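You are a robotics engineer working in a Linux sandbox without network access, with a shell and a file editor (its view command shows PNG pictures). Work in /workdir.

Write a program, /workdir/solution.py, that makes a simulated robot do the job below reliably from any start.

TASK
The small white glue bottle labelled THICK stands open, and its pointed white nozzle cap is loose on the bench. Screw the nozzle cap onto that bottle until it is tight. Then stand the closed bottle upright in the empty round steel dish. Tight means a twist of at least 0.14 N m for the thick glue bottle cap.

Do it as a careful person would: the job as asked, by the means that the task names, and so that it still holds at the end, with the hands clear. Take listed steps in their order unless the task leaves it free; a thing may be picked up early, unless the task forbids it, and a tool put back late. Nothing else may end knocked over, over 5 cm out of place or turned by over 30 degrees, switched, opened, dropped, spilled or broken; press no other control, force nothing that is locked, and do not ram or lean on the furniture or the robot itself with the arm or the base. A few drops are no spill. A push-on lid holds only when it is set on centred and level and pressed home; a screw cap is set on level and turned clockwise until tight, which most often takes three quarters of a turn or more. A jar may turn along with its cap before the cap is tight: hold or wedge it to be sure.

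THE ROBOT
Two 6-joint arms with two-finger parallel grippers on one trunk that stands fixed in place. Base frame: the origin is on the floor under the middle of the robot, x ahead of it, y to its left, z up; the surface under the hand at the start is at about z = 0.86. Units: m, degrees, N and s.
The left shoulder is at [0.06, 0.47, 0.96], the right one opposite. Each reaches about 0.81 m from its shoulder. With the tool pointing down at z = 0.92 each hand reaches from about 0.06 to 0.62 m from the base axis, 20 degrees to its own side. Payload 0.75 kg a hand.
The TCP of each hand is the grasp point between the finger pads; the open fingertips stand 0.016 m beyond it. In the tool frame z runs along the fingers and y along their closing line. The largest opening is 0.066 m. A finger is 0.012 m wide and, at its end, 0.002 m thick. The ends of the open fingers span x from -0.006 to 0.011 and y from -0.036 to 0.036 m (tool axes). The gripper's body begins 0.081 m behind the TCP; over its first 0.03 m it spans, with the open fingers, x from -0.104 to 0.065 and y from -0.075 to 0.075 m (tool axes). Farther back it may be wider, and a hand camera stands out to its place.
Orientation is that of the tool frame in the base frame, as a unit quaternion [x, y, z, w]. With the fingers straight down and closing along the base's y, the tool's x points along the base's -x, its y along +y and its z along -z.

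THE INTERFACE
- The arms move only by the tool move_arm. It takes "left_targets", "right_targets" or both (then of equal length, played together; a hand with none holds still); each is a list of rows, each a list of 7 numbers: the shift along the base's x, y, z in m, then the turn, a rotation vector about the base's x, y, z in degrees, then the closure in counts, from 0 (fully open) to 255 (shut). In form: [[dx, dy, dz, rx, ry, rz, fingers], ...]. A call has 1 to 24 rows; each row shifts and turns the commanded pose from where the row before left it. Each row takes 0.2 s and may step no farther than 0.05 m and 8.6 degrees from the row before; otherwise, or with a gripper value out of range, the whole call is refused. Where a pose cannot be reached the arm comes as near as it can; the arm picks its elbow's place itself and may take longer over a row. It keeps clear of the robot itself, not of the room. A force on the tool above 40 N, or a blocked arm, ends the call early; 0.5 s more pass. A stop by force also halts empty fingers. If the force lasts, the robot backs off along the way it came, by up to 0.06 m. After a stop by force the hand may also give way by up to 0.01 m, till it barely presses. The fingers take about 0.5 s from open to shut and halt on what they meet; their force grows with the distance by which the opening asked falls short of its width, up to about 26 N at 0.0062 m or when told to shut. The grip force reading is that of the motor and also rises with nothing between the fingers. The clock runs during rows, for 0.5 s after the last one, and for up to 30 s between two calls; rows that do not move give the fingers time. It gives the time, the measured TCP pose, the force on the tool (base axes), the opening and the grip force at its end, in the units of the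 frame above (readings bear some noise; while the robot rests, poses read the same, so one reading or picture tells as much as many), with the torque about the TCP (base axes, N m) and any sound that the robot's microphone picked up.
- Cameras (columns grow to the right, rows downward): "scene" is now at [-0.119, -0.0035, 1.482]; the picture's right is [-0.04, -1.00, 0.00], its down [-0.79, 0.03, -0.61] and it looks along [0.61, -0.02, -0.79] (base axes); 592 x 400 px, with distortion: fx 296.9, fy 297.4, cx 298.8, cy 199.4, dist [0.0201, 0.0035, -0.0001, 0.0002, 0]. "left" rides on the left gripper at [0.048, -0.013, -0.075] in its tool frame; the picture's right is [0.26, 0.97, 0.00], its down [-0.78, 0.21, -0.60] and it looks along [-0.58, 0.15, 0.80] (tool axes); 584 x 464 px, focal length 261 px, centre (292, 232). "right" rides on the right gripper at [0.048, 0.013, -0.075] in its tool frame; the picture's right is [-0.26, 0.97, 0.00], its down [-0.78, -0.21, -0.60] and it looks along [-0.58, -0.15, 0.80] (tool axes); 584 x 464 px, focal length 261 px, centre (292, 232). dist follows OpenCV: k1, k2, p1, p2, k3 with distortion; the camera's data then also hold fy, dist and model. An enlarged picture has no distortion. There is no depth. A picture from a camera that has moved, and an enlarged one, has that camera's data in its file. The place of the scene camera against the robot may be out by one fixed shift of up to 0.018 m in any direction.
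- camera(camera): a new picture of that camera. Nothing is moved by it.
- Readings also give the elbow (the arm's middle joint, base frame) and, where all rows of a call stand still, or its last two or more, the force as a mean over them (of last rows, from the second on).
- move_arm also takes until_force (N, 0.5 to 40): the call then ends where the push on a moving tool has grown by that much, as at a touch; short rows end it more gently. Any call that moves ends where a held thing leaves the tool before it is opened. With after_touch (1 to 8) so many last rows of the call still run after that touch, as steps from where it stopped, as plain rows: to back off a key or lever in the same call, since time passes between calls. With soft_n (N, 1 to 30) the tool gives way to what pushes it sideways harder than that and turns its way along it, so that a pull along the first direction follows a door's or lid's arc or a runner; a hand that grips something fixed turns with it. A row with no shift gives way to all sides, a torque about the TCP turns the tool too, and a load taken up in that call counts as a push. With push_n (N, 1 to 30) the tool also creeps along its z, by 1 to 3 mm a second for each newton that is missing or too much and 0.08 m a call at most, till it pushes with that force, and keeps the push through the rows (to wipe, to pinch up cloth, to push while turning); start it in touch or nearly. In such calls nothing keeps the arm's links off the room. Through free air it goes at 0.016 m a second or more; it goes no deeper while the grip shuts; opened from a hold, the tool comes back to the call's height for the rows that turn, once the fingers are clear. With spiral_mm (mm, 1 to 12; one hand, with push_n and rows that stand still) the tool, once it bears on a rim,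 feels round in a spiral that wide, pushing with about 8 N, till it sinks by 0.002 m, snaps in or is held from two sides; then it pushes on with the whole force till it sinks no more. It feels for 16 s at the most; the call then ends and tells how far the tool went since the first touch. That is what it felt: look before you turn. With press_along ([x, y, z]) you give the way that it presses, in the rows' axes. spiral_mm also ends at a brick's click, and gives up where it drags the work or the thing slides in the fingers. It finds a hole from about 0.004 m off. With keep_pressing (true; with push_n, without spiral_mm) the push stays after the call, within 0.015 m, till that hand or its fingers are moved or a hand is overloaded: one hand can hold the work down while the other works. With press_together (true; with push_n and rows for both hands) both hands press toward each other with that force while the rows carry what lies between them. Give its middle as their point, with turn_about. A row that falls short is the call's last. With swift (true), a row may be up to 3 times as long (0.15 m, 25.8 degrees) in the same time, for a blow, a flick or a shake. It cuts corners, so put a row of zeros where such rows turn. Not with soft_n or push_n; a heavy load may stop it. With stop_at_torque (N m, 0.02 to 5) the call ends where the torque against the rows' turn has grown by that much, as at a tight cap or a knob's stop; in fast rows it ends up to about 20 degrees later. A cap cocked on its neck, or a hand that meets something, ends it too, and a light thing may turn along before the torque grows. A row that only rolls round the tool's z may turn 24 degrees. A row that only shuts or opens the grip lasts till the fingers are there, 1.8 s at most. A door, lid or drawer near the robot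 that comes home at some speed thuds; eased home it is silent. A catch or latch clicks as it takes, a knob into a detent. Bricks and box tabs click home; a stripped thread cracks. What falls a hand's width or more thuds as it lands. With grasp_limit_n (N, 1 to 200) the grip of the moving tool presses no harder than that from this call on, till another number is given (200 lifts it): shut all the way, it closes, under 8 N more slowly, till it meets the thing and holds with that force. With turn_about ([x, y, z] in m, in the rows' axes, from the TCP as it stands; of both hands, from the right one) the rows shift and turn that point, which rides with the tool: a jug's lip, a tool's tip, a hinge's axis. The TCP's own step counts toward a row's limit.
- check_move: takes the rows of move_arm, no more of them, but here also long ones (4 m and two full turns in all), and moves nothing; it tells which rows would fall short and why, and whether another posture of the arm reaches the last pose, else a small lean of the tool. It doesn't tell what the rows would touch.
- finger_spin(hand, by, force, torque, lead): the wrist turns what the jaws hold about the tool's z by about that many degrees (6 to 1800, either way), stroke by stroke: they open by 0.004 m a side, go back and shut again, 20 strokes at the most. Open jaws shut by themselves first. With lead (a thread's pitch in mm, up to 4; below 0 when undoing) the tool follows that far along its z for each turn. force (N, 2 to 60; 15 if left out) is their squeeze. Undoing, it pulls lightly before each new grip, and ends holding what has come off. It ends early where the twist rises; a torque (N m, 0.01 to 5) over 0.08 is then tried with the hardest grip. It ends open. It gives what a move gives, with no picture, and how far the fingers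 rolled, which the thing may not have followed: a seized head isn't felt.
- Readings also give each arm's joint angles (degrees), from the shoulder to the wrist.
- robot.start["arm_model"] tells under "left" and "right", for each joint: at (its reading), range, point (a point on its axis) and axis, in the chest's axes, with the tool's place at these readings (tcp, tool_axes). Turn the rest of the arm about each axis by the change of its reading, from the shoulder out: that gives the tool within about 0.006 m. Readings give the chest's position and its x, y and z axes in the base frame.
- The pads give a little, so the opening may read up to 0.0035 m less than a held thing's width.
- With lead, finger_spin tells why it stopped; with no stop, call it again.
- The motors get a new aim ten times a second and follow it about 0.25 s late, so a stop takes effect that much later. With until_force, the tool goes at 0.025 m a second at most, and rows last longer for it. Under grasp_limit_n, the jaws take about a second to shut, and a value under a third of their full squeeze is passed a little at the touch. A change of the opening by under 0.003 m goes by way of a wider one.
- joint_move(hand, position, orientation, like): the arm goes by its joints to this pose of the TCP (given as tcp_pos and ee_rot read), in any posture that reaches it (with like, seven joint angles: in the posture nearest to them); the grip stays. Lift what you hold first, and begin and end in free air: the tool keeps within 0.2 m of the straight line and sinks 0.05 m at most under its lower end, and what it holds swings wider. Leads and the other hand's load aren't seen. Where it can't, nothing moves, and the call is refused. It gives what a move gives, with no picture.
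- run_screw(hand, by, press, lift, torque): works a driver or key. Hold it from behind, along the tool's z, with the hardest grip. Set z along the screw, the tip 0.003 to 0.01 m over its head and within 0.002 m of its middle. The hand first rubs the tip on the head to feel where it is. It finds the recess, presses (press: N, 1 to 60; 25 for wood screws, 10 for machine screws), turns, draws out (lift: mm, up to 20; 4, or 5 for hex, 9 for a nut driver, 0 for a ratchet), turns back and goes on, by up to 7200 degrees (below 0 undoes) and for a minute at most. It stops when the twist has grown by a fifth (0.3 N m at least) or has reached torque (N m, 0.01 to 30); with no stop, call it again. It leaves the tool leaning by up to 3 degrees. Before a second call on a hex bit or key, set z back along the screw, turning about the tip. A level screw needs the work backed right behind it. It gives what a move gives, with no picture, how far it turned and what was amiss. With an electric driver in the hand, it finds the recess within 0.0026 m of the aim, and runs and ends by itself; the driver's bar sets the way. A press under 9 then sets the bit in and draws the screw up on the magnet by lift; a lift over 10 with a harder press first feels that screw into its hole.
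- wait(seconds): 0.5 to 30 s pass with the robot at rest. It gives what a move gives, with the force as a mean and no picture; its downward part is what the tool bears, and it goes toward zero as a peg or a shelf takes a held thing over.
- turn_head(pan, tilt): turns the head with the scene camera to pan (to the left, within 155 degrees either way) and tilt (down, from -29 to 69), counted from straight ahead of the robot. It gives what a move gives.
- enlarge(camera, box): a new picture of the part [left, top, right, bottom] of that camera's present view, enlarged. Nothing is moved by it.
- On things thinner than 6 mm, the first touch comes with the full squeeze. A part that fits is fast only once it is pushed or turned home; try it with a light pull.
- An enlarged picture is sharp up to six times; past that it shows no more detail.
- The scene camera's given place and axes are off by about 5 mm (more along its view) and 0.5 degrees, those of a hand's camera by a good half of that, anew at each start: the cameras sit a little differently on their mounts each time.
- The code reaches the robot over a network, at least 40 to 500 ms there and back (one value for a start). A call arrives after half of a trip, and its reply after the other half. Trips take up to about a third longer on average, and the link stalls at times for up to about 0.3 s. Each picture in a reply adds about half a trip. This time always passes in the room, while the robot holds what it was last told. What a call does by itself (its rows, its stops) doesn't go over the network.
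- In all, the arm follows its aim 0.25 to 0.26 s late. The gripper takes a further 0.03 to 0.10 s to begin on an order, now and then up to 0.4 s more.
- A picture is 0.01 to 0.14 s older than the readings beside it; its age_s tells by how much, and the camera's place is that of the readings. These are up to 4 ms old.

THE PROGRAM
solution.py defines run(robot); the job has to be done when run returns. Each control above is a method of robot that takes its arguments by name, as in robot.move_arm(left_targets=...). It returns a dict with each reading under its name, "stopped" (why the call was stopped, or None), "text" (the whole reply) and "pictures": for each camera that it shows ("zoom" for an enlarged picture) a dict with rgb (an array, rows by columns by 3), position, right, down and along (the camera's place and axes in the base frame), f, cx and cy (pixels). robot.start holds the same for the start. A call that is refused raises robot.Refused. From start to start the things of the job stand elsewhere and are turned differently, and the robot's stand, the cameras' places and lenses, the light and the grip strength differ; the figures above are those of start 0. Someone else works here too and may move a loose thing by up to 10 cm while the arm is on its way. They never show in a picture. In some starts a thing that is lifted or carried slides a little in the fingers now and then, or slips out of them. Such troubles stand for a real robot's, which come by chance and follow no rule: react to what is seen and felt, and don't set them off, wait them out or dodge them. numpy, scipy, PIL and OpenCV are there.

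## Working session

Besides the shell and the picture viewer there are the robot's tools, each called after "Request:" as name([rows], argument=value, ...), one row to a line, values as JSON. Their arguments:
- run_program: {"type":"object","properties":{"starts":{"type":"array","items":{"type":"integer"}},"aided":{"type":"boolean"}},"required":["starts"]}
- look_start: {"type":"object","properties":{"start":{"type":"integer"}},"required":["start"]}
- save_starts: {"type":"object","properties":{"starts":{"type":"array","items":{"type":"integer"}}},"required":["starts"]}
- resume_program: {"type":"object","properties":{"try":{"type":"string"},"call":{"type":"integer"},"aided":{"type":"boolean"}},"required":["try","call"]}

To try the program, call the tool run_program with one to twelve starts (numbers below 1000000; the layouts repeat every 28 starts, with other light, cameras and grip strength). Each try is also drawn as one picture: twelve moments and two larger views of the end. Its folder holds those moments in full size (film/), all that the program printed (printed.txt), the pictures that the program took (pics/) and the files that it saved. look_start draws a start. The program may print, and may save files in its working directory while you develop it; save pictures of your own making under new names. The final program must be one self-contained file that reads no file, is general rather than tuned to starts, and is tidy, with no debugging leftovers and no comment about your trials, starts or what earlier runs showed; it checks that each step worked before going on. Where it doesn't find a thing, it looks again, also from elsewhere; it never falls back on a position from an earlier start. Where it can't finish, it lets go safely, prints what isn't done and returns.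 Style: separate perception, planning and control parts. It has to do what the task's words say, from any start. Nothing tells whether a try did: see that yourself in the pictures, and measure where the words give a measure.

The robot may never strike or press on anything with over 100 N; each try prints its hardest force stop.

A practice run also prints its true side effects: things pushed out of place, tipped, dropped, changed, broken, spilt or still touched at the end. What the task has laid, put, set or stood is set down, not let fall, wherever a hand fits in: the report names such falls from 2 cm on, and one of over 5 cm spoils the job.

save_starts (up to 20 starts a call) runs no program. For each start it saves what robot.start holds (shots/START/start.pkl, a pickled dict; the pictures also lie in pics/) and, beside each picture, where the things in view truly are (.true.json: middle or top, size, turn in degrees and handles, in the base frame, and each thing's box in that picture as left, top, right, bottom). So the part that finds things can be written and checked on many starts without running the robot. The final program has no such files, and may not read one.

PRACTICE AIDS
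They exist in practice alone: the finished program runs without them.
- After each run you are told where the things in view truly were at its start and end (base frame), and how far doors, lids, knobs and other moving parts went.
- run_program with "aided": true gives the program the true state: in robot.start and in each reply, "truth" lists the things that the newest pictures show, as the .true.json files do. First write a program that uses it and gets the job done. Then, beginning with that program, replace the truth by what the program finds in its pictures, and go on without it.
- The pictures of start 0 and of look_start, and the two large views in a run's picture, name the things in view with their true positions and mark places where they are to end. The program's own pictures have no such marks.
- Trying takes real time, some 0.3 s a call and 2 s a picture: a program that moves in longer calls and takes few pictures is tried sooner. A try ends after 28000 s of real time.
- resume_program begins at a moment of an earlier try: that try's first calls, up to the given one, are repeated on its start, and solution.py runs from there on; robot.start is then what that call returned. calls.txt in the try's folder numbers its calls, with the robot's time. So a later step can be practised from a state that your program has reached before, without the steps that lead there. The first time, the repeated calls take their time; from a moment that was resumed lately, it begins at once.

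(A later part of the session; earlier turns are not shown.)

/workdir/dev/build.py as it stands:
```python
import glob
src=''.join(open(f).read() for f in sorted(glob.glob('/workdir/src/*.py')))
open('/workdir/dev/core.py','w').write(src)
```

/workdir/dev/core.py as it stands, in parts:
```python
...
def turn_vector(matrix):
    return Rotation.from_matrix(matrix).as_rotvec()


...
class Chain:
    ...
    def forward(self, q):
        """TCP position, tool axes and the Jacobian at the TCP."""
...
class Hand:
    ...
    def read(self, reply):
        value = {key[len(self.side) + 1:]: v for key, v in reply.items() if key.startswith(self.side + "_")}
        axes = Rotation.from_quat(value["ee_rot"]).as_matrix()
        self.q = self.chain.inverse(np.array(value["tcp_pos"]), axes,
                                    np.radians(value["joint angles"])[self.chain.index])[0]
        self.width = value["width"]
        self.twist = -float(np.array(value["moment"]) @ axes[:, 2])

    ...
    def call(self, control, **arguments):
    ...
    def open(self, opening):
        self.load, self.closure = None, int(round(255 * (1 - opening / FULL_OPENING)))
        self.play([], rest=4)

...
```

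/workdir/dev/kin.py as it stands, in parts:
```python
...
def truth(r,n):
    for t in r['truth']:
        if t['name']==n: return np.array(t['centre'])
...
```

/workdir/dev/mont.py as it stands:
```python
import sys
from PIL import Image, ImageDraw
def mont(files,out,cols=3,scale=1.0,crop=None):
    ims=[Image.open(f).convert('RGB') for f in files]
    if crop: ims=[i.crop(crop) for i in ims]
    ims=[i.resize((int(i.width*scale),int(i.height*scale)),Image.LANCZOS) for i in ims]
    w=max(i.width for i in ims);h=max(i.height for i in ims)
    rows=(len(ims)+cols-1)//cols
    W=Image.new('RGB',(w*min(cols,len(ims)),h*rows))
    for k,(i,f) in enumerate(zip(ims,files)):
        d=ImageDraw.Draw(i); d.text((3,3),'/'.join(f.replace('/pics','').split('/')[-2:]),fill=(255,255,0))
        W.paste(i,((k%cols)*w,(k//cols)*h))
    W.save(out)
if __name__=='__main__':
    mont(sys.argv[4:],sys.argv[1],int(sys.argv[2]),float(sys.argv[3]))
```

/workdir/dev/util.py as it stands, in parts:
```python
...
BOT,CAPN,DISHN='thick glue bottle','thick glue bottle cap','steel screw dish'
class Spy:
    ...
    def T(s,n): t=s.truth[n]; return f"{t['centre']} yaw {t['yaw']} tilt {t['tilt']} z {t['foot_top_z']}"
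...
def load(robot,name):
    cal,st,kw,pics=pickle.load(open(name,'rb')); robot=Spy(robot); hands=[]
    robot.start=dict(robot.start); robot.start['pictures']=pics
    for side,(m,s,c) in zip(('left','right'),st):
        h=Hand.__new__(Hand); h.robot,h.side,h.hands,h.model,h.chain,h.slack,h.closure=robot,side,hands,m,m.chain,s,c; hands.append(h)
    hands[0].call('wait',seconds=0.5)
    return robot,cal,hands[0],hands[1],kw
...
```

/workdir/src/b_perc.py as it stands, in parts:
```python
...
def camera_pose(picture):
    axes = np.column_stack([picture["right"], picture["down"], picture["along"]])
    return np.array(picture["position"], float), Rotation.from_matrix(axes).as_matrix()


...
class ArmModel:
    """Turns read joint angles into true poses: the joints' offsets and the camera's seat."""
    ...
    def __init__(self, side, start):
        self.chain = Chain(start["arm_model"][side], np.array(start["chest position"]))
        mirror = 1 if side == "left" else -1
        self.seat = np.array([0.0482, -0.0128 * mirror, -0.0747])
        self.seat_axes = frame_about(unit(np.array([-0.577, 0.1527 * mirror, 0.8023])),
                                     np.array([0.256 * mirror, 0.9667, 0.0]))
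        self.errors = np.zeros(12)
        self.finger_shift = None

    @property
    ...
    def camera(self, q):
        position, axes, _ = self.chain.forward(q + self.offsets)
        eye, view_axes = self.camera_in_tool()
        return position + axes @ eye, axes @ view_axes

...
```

Request:
resume_program(try="023_start16", call=9, aided=true)

```text
start 16: the program ran to its end; ended at 149 s after 134 calls; force stops 0; side effects: thick glue/cap is still touched; picture: runs/025_start16/film.png
truly, at the start (base frame, m): thick glue bottle middle [0.401, -0.075, 0.889], turned -176.0 degrees; screw dish top [0.315, 0.068, 0.862], turned -175.0 degrees; steel screw dish middle [0.315, 0.068, 0.869], turned -175.0 degrees; thick glue bottle cap middle [0.35, -0.13, 0.881], turned -90.0 degrees; green battery middle [0.51, -0.135, 0.887], turned -90.0 degrees; black spare pickup middle [0.54, -0.21, 0.873], turned -90.0 degrees; bass thumbwheel middle [0.661, 0.112, 0.971], turned to 0.0 degrees (shut 0.0, open 360.0); soldering iron middle [0.641, -0.335, 0.904], turned 0.0 degrees; pickup selector switch middle [0.6, 0.316, 0.967], turned to -0.0 degrees (shut -22.0, open 22.0); soldering iron stand middle [0.63, -0.335, 0.889], turned -90.0 degrees
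truly, at the end (base frame, m): thick glue bottle middle [0.401, -0.074, 0.89], turned -177.0 degrees; screw dish top [0.315, 0.068, 0.862], turned -175.0 degrees; thick glue bottle cap middle [0.4, -0.076, 0.935], turned 6.0 degrees; steel screw dish middle [0.315, 0.068, 0.869], turned -175.0 degrees; black spare pickup middle [0.54, -0.21, 0.873], turned -90.0 degrees; tailpiece middle [0.7, -0.01, 0.966], turned to -0.0 degrees (shut 0.0, open 110.0); soldering iron middle [0.641, -0.335, 0.904], turned 0.0 degrees; soldering iron stand middle [0.63, -0.335, 0.889], turned -90.0 degrees; guitar bridge middle [0.545, 0.485, 0.869], turned -10.0 degrees; felt oil pad middle [0.535, 0.68, 0.877], turned -90.0 degrees; green buffing compound bar middle [0.603, 0.432, 0.871], turned -84.0 degrees; red test lead middle [0.811, -0.123, 0.867]; black test lead middle [0.818, -0.124, 0.867]; brass wool pot middle [0.755, -0.305, 0.879], turned -90.0 degrees; neck volume knob middle [0.797, 0.082, 0.972], turned to 0.0 degrees (shut 0.0, open 300.0); old toothbrush middle [0.615, 0.58, 0.871], turned -88.0 degrees
truly, parts that move: bass thumbwheel turns from 0 (shut) to 360 (open) degrees: 0 at the start, 0 to 0 on the way, 0 at the end; pickup selector switch turns from -22 (shut) to 22 (open) degrees: -0 at the start, -0 to -0 on the way, -0 at the end; tailpiece turns from 0 (shut) to 110 (open) degrees: -0 at the start, -0 to -0 on the way, -0 at the end; top tool chest drawer slides from 0 (shut) to 375 (open) mm: 0 at the start, 0 to 0 on the way, 0 at the end; neck volume knob turns from 0 (shut) to 300 (open) degrees: 0 at the start, 0 to 0 on the way, 0 at the end
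pick [ 0.91 -0.34 18.72]
hover at 38
(2.2, 0) [ 2.1 -0.6  0.6] [ 1.9 -1.2 -0.3] [ 2.1 -1.1 -0.3] [ 2.5 -0.6 -0.3]
    moved [ 0.14 -0.08 -0.16] [-0.75 -0.13 18.22]
(0, 2.2) [0.5 3.8 1.2] [0.1 2.9 0.3] [0.1 2.9 0.5] [0.6 3.4 0.4]
    moved [ 0.    0.   -0.08] [-0.94 -0.13 18.43]
(-2.2, 0) [-2.6 -0.4  0.5] [-2.5 -0.1 -0.5] [-2.4  0.2 -0.6] [-2.1  0.4 -0.7]
    moved [-0.02 -0.03 -0.02] [-0.76 -0.1  18.33]
(0, -2.2) [-0.9 -1.4 -0.2] [-0.2 -0.8 -0.8] [-0.1 -0.6 -0.8] [ 0.1 -0.3 -1. ]
    moved [-0.02  0.03  0.06] [-0.76 -0.23 18.14]
(1.5, 0) [1.1 1.1 0.1] [ 1.4  1.7 -0.2] [ 1.6  1.8 -0.3] [ 1.7  2.  -0.3]
    moved [-0.17 -0.12 -0.19] [-0.87 -0.18 18.29]
(0, 1.5) [-0.2  2.   0.7] [ 0.2  2.2 -0.4] [ 0.4  2.4 -0.8] [-0.4  1.6 -4.6]
```

```bash
cd /workdir && grep "fit\|sight_load" runs/025_start16/log.txt | cut -c1-170; ls runs/025_start16/*.jpg | paste -sd' '; python3 dev/mont.py /tmp/m.png 2 1.0 runs/025_start16/v03*.jpg runs/025_start16/v08*.jpg runs/025_start16/v09*.jpg runs/025_start16/v05*.jpg
```

```text
[8 t]   fit cap span 0.05 q 0.96 share 1.00 shift [-3.43 10.09  0.12] dtilt 5.1 err [7.04 5.7  0.42] truetilt 0
[10 t]   fit cap span 0.015 q 0.95 share 1.00 shift [-0.6   0.21 -0.42] dtilt 0.3 err [-5.39  1.96 -0.25] truetilt 0
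[12 t]   fit cap span 0.015 q 0.95 share 1.00 shift [-0.01  0.5  -0.76] dtilt 0.1 err [-5.78  1.63 -0.61] truetilt 0
[23 t]   fit cap span 0.006 q 0.84 share 0.84 shift [-1.16  0.59  0.02] dtilt 1.6 err [-6.68  1.22 -1.09] truetilt 3
[23 t] sight_load foot [-1.08 -0.12 18.88] axis [-0.01 -0.02 -1.  ] w 16.5
[25 t]   fit bottle span 0.015 q 0.91 share 0.88 shift [-1.91 -0.05  0.15] dtilt 0.3 err [-6.27  0.94 -0.5 ] truetilt 0
[27 t]   fit cap span 0.006 q 0.81 share 0.85 shift [ 0.39 -1.17  0.23] dtilt 0.4 err [-5.63  1.03 -2.04] truetilt 1
[27 t] sight_load foot [-0.92 -0.05 18.61] axis [-0.01 -0.02 -1.  ] w 16.5
[28 t]   fit bottle span 0.015 q 0.92 share 0.59 shift [0.09 0.09 0.01] dtilt 0.1 err [-5.27  0.78 -0.75] truetilt 0
[41 t]   fit cap span 0.006 q 0.85 share 0.86 shift [ 0.27 -1.25  0.48] dtilt 0.8 err [-5.29 -0.15 -1.32] truetilt 1
[41 t] sight_load foot [-0.75 -0.13 18.22] axis [ 0.01 -0.01 -1.  ] w 16.5
[42 t]   fit bottle span 0.015 q 0.99 share 0.44 shift [ 0.19 -0.06  0.2 ] dtilt 0.1 err [-5.16  0.49 -0.7 ] truetilt 0
[58 t]   fit cap span 0.006 q 0.79 share 0.83 shift [ 0.33 -0.75 -0.29] dtilt 0.4 err [-4.94  0.42 -1.43] truetilt 1
[58 t] sight_load foot [-0.94 -0.13 18.43] axis [ 0.01 -0.01 -1.  ] w 16.5
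[59 t]   fit bottle span 0.015 q 0.92 share 0.57 shift [ 0.2   0.17 -0.15] dtilt 0.2 err [-5.01  0.58 -1.22] truetilt 0
[77 t]   fit cap span 0.006 q 0.86 share 0.86 shift [ 0.25 -0.86  0.06] dtilt 0.8 err [-5.31  0.9  -1.2 ] truetilt 1
[77 t] sight_load foot [-0.76 -0.1  18.33] axis [-0.   -0.01 -1.  ] w 16.5
[78 t]   fit bottle span 0.015 q 0.93 share 0.57 shift [-0.18  0.25  0.16] dtilt 0.0 err [-5.39  0.71 -0.98] truetilt 0
[99 t]   fit cap span 0.006 q 0.77 share 0.85 shift [ 0.32 -1.08  0.1 ] dtilt 0.9 err [-4.75  0.59 -1.31] truetilt 2
[99 t] sight_load foot [-0.76 -0.23 18.14] axis [ 0.01  0.   -1.  ] w 16.5
[100 t]   fit bottle span 0.015 q 0.97 share 0.52 shift [-0.31  0.07  0.11] dtilt 0.0 err [-5.54  0.5  -1.06] truetilt 0
[123 t]   fit cap span 0.006 q 0.79 share 0.85 shift [ 0.03 -0.7  -0.32] dtilt 0.1 err [-5.82  0.88 -1.81] truetilt 2
[123 t] sight_load foot [-0.87 -0.18 18.29] axis [ 0.01 -0.   -1.  ] w 16.5
[124 t]   fit bottle span 0.015 q 0.96 share 0.51 shift [-0.08  0.97  0.1 ] dtilt 0.0 err [-5.33  0.42 -1.  ] truetilt 0
runs/025_start16/v01_8_cap.jpg runs/025_start16/v02_10_cap.jpg runs/025_start16/v03_12_cap.jpg runs/025_start16/v04_23_cap.jpg runs/025_start16/v05_25_bot.jpg runs/025_start16/v06_27_cap.jpg runs/025_start16/v07_28_bot.jpg runs/025_start16/v08_41_cap.jpg runs/025_start16/v09_42_bot.jpg runs/025_start16/v10_58_cap.jpg runs/025_start16/v11_59_bot.jpg runs/025_start16/v12_77_cap.jpg runs/025_start16/v13_78_bot.jpg runs/025_start16/v14_99_cap.jpg runs/025_start16/v15_100_bot.jpg runs/025_start16/v16_123_cap.jpg runs/025_start16/v17_124_bot.jpg
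```

View /tmp/m.png

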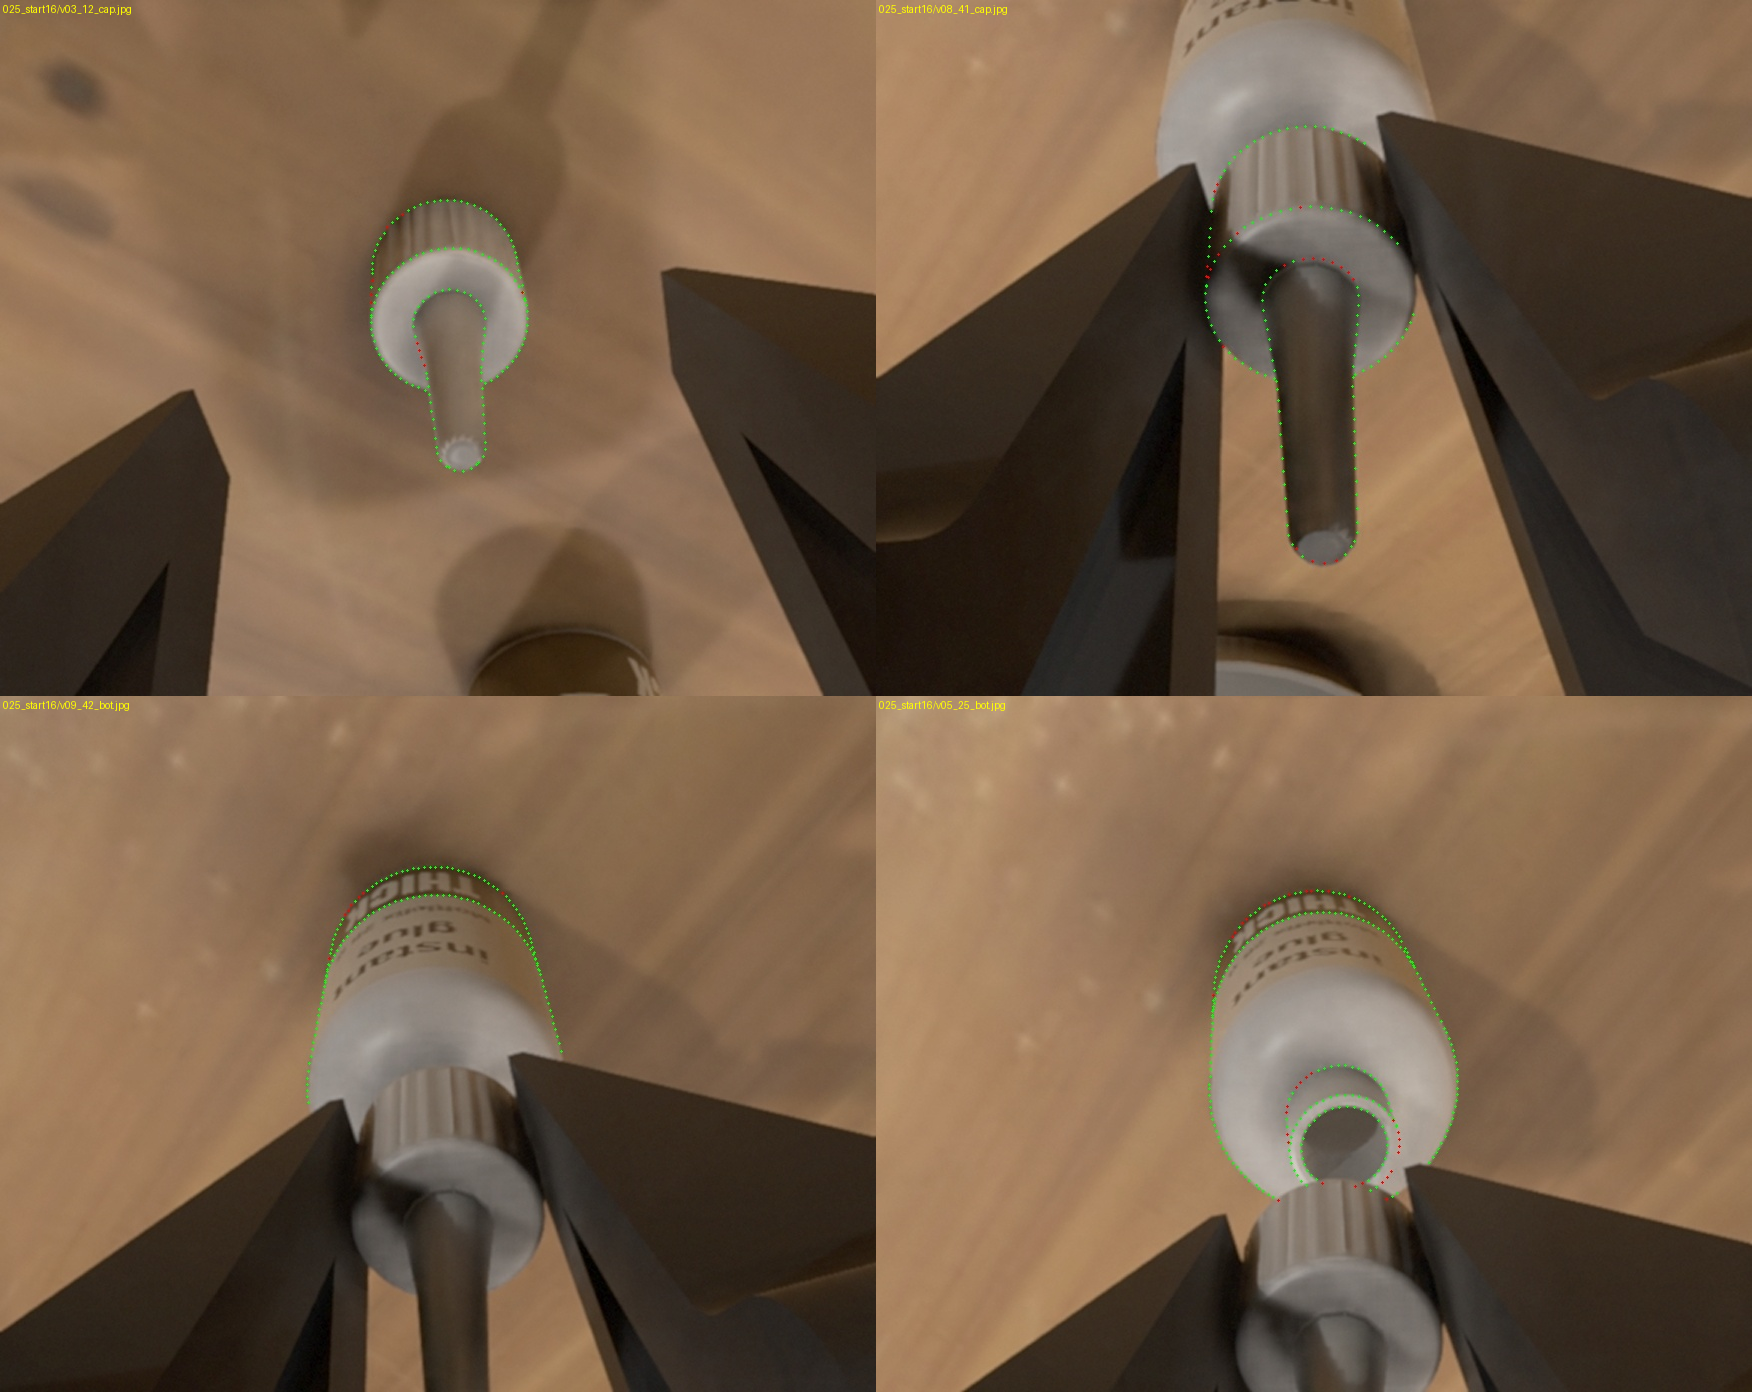

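```bash
cd /workdir && cat > dev/t11.py <<'E'
import sys,time; sys.path.insert(0,'/workdir/dev')
from util import *
np.set_printoptions(precision=4)
for n in (0,1,2,7,16):
    st=pickle.load(open(f'/workdir/shots/{n}/start.pkl','rb'))
    for s in('left','right'):
        m=ArmModel(s,st); eye,ax=camera_pose(st['pictures'][s]); p=np.array(st[s+'_tcp_pos']); A=Rotation.from_quat(st[s+'_ee_rot']).as_matrix()
        print(n,s,(eye-p)@A*1000,np.degrees(turn_vector(A.T@ax@m.seat_axes.T)),st[s+'_ee_rot'],st['pictures'][s]['f'],st['pictures'][s]['cx'])
E
python3 dev/t11.py; grep -n "ee_rot" runs/021_start16/printed.txt | head -3 | cut -c1-200;  cat runs/025_start16/pics/052_zoom.json | head -c 600
```

```text
0 left [ 49.0447 -12.8588 -74.0394] [ 0.0206  0.0304 -0.0311] [0.0, 1.0, 0.005, -0.003] 260.8 292.0
0 right [ 49.1482  12.6518 -74.5837] [ 0.041   0.1125 -0.0175] [0.0, 1.0, -0.003, -0.003] 260.8 292.0
1 left [ 48.1894 -13.1632 -73.5522] [ 0.028  -0.1007  0.0142] [0.0, 1.0, 0.005, -0.004] 260.8 292.0
1 right [ 48.3744  11.9475 -74.738 ] [-0.0614 -0.1037  0.0319] [-0.001, 1.0, -0.005, -0.004] 260.8 292.0
2 left [ 47.0486 -11.6953 -74.0075] [-0.0654  0.0655  0.0127] [0.002, 1.0, 0.004, -0.002] 260.8 292.0
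2 right [ 47.4706  13.5459 -74.6049] [-0.0597 -0.0682  0.0562] [-0.001, 1.0, -0.003, -0.004] 260.8 292.0
7 left [ 48.6188 -13.3023 -74.218 ] [-0.0496 -0.1029  0.0118] [0.001, 1.0, 0.004, -0.003] 260.8 292.0
7 right [ 48.124   11.8487 -74.6343] [-0.0328 -0.1032  0.0008] [-0.001, 1.0, -0.005, -0.003] 260.8 292.0
16 left [ 48.2182 -13.5528 -74.2507] [-0.0313 -0.0794 -0.0194] [0.001, 1.0, 0.005, -0.003] 260.8 292.0
16 right [ 48.1741  11.7473 -74.5884] [ 0.0444 -0.1336  0.0682] [-0.001, 1.0, -0.003, -0.004] 260.8 292.0
8:left_ee_rot: [0.691, 0.544, -0.297, 0.372]
17:right_ee_rot: [0.164, 0.936, 0.289, 0.119]cat: runs/025_start16/pics/052_zoom.json: No such file or directory
```

```bash
cd /workdir && grep -v "^left_\|^right_" runs/021_start16/printed.txt | cut -c1-170; grep "moment\|force" runs/021_start16/printed.txt | cut -c1-150
```

```text
start q6 -17.9 Mz 0.051 L 0.188 tcp [350.55  29.58 964.3 ] w 16.6  -135.0 -136.0 32
dict_keys(['stopped', 'text', 'taken', 'truth', 'pictures'])
free q6 14.5 Mz -0.042 L 0.071 tcp [350.17  29.53 963.93] w 16.6  -166.0 -136.0 32
free q6 47.5 Mz -0.021 L 0.129 tcp [349.29  28.63 964.36] w 16.6  166.0 -136.0 32
free q6 80.0 Mz -0.001 L 0.143 tcp [348.8   28.51 964.38] w 16.6  141.0 -136.0 32
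time: 123.9
chest position: [-0.0002, 0.0001, 0.96]
chest axes: [[1.0, 0.0, 0.0], [0.0, 1.0, 0.0], [0.0, 0.0, 1.0]]
head pan, tilt: [-11.0, 53.1]
step q6 85.4 Mz -0.016 L 0.116 tcp [348.93  28.44 964.6 ] w 16.6  136.0 -136.0 32
step q6 91.1 Mz -0.033 L 0.052 tcp [348.86  28.39 964.63] w 16.6  132.0 -136.0 33
step q6 95.9 Mz -0.028 L 0.016 tcp [348.96  28.37 964.8 ] w 16.6  127.0 -136.0 33
step q6 101.7 Mz -0.107 L 0.010 tcp [348.9   28.36 964.88] w 16.6  122.0 -136.0 33
step q6 107.1 Mz -0.041 L 0.173 tcp [349.02  28.45 964.95] w 16.6  118.0 -136.0 33
step q6 112.4 Mz -0.152 L 0.072 tcp [348.95  28.48 964.98] w 16.6  113.0 -136.0 33
step q6 117.2 Mz -0.203 L 0.054 tcp [349.11  28.44 965.02] w 16.6  108.0 -136.0 33
step q6 122.8 Mz -0.167 L 0.097 tcp [348.94  28.46 965.04] w 16.6  103.0 -136.0 33
step q6 128.2 Mz -0.204 L 0.137 tcp [348.89  28.46 964.94] w 16.7  98.0 -136.0 33
step q6 133.4 Mz -0.236 L 0.136 tcp [348.83  28.51 964.98] w 16.9  94.0 -136.0 33
step q6 138.2 Mz -0.242 L 0.189 tcp [348.8   28.31 964.88] w 17.0  90.0 -136.0 33
step q6 143.9 Mz -0.418 L 0.155 tcp [348.64  28.34 965.01] w 16.8  88.0 -137.0 34
step q6 149.6 Mz -0.196 L 0.252 tcp [348.51  28.55 965.02] w 17.2  88.0 -137.0 34
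step q6 154.6 Mz -0.341 L 0.114 tcp [348.39  28.75 965.11] w 17.1  88.0 -137.0 34
step q6 159.7 Mz -0.235 L 0.199 tcp [348.39  28.84 965.39] w 16.7  88.0 -137.0 34
step q6 165.2 Mz -0.384 L 0.115 tcp [348.01  28.91 965.57] w 16.7  88.0 -138.0 34
step q6 170.9 Mz -0.320 L 0.178 tcp [347.92  29.07 965.82] w 16.7  86.0 -138.0 35
step q6 174.8 Mz -0.194 L 0.124 tcp [347.77  28.94 966.19] w 16.8  87.0 -138.0 35
left_force: [-4.4, 2.9, 2.3]
left_mean force: [-4.13, 3.05, 2.75]
left_moment: [0.13, 0.01, -0.04]
left_grasp_force: 23.9
right_force: [0.2, -1.9, -5.0]
right_mean force: [-0.31, -2.22, -4.81]
right_moment: [0.02, 0.04, 0.06]
right_grasp_force: 24.2
```

```bash
cd /workdir && python3 - <<'E'
s=open('src/b_perc.py').read()
s=s.replace('''        self.seat = np.array([0.0482, -0.0128 * mirror, -0.0747])
''','')
s=s.replace('''                                     np.array([0.256 * mirror, 0.9667, 0.0]))
''','''                                     np.array([0.256 * mirror, 0.9667, 0.0]))
        eye, view_axes = camera_pose(start["pictures"][side])
        self.seat = (eye - start[side + "_tcp_pos"]) @ view_axes @ self.seat_axes.T
''')
open('src/b_perc.py','w').write(s)
E
python3 dev/build.py; cat > solution.py <<'E'
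import sys; sys.path.insert(0,'/workdir/dev')
from dbg import *
def run(robot):
    robot=Spy(robot); job=pickle.load(open('/workdir/runs/023_start16/state_9.pkl','rb'))
    for h in job.hands: h.robot=robot; h.closure=255
    R=job.right; R.call('wait',seconds=0.5)
    A0=R.chain.forward(R.q)[1]; st={'cmd':0.0,'meas':0.0,'A':A0}
    def note():
        A=R.chain.forward(R.q)[1]; st['meas']+=np.degrees(turn_vector(A@st['A'].T)@A[:,2]); st['A']=A
        return f"{R.twist:.2f}/{st['cmd']-st['meas']:.1f}"
    def roll(d,**k):
        try: R.roll(d,**k); st['cmd']+=d; return False
        except Failure as e: print('  ',e); note(); st['cmd']=st['meas']; return True
    def tr(tag):
        s=note(); robot.camera(camera='left'); print(tag,s,'turned %.1f'%st['meas'],robot.truth[CAPN]['yaw'],robot.truth[BOT]['yaw'],'w %.1f'%(R.width*1000))
    o=[]
    for i in range(6): R.call('wait',seconds=0.5); o.append(note())
    print('wait',*o); o=[]
    for i in range(12): roll(1,rest=0); o.append(note())
    print('1deg',*o); tr('a')
    for i in range(2):
        s=roll(110,step=5,stop_at_torque=0.08); tr('fast')
        if s: break
    for i in range(2):
        s=roll(44,step=2,stop_at_torque=0.18); tr('slow')
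        if s: break
    for i in range(10): roll(3,rest=0); tr('step')
E
```

```text
(no output)
```

Request:
resume_program(try="023_start16", call=119, aided=true)

```text
start 16: the program ran to its end; ended at 202 s after 46 calls; force stops 0; side effects: thick glue is still touched; thick glue/cap is still touched; picture: runs/026_start16/film.png
truly, at the start (base frame, m): thick glue bottle middle [0.401, -0.075, 0.889], turned -176.0 degrees; screw dish top [0.315, 0.068, 0.862], turned -175.0 degrees; steel screw dish middle [0.315, 0.068, 0.869], turned -175.0 degrees; thick glue bottle cap middle [0.35, -0.13, 0.881], turned -90.0 degrees; green battery middle [0.51, -0.135, 0.887], turned -90.0 degrees; black spare pickup middle [0.54, -0.21, 0.873], turned -90.0 degrees; bass thumbwheel middle [0.661, 0.112, 0.971], turned to 0.0 degrees (shut 0.0, open 360.0); soldering iron middle [0.641, -0.335, 0.904], turned 0.0 degrees; pickup selector switch middle [0.6, 0.316, 0.967], turned to -0.0 degrees (shut -22.0, open 22.0); soldering iron stand middle [0.63, -0.335, 0.889], turned -90.0 degrees
truly, at the end (base frame, m): thick glue bottle middle [0.364, 0.049, 0.929], turned 109.0 degrees; screw dish top [0.315, 0.068, 0.862], turned -175.0 degrees; thick glue bottle cap middle [0.358, 0.028, 0.965], turned 26.0 degrees; steel screw dish middle [0.315, 0.068, 0.869], turned -175.0 degrees; green battery middle [0.51, -0.135, 0.887], turned -90.0 degrees; black spare pickup middle [0.54, -0.21, 0.873], turned -90.0 degrees; tailpiece middle [0.7, -0.01, 0.966], turned to -0.0 degrees (shut 0.0, open 110.0); gold guitar middle [0.7, 0.399, 0.926], turned -90.0 degrees; neck pickup middle [0.741, 0.225, 0.982], turned -108.0 degrees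; red test probe middle [0.671, -0.236, 0.868], turned 180.0 degrees; neck volume knob middle [0.797, 0.082, 0.972], turned to 0.0 degrees (shut 0.0, open 300.0); black test probe middle [0.665, -0.258, 0.868], turned 180.0 degrees
truly, parts that move: bass thumbwheel turns from 0 (shut) to 360 (open) degrees: 0 at the start, 0 to 0 on the way, 0 at the end; pickup selector switch turns from -22 (shut) to 22 (open) degrees: -0 at the start, -0 to -0 on the way, -0 at the end; tailpiece turns from 0 (shut) to 110 (open) degrees: -0 at the start, -0 to -0 on the way, -0 at the end; top tool chest drawer slides from 0 (shut) to 375 (open) mm: 0 at the start, 0 to 0 on the way, 0 at the end; neck volume knob turns from 0 (shut) to 300 (open) degrees: 0 at the start, 0 to 0 on the way, 0 at the end
wait -0.04/-0.0 -0.04/-0.0 -0.04/-0.0 -0.07/-0.0 0.03/-0.0 -0.02/-0.0
1deg 0.11/-0.2 0.02/-0.3 0.10/0.2 0.09/-0.1 -0.01/-0.4 0.11/0.1 0.01/-0.3 0.13/0.3 0.08/-0.3 0.09/0.1 0.01/-0.3 0.17/0.2
a 0.17/0.2 turned 11.8 61.0 108.0 w 16.3
   the right arm was stopped: stopped in row 23 (right hand): the held thing left the tool; the commanded pose is now the measured one
fast -0.05/0.0 turned 116.6 23.0 103.0 w 0.0
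slow -0.00/0.5 turned 160.1 24.0 103.0 w 0.0
slow 0.15/1.3 turned 203.3 24.0 104.0 w 0.0
step 0.24/1.5 turned 206.1 24.0 104.0 w 0.0
step 0.21/1.2 turned 209.4 24.0 104.0 w 0.0
step 0.03/1.1 turned 212.5 24.0 104.0 w 0.0
step 0.07/1.4 turned 215.2 24.0 105.0 w 0.0
step 0.09/1.3 turned 218.3 25.0 105.0 w 0.0
step 0.03/1.0 turned 221.6 25.0 106.0 w 0.0
step 0.12/1.3 turned 224.3 25.0 107.0 w 0.0
step 0.22/1.5 turned 227.0 25.0 107.0 w 0.0
step -0.00/1.0 turned 230.6 26.0 108.0 w 0.0
step 0.03/0.8 turned 233.7 26.0 109.0 w 0.0
```

```bash
cd /workdir && wc -l src/*.py dev/*.py && cat solution.py
```

```text
   259 src/a_geo.py
   343 src/b_perc.py
   209 src/b_scene.py
   224 src/c_plan.py
   161 src/d_ctrl.py
   325 src/e_job.py
     3 dev/build.py
    78 dev/bundle.py
  1521 dev/core.py
    79 dev/dbg.py
    45 dev/fingerfit.py
    83 dev/kin.py
    15 dev/mont.py
    25 dev/plot.py
    47 dev/shapefit.py
    15 dev/t1.py
    15 dev/t10.py
     8 dev/t11.py
    15 dev/t2.py
    43 dev/t3.py
    33 dev/t4.py
    16 dev/t5.py
    13 dev/t6.py
    20 dev/t7.py
    23 dev/t8.py
    20 dev/t9.py
    75 dev/util.py
   142 dev/vis.py
  3855 total
import sys; sys.path.insert(0,'/workdir/dev')
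from dbg import *
def run(robot):
    robot=Spy(robot); job=pickle.load(open('/workdir/runs/023_start16/state_9.pkl','rb'))
    for h in job.hands: h.robot=robot; h.closure=255
    R=job.right; R.call('wait',seconds=0.5)
    A0=R.chain.forward(R.q)[1]; st={'cmd':0.0,'meas':0.0,'A':A0}
    def note():
        A=R.chain.forward(R.q)[1]; st['meas']+=np.degrees(turn_vector(A@st['A'].T)@A[:,2]); st['A']=A
        return f"{R.twist:.2f}/{st['cmd']-st['meas']:.1f}"
    def roll(d,**k):
        try: R.roll(d,**k); st['cmd']+=d; return False
        except Failure as e: print('  ',e); note(); st['cmd']=st['meas']; return True
    def tr(tag):
        s=note(); robot.camera(camera='left'); print(tag,s,'turned %.1f'%st['meas'],robot.truth[CAPN]['yaw'],robot.truth[BOT]['yaw'],'w %.1f'%(R.width*1000))
    o=[]
    for i in range(6): R.call('wait',seconds=0.5); o.append(note())
    print('wait',*o); o=[]
    for i in range(12): roll(1,rest=0); o.append(note())
    print('1deg',*o); tr('a')
    for i in range(2):
        s=roll(110,step=5,stop_at_torque=0.08); tr('fast')
        if s: break
    for i in range(2):
        s=roll(44,step=2,stop_at_torque=0.18); tr('slow')
        if s: break
    for i in range(10): roll(3,rest=0); tr('step')
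```

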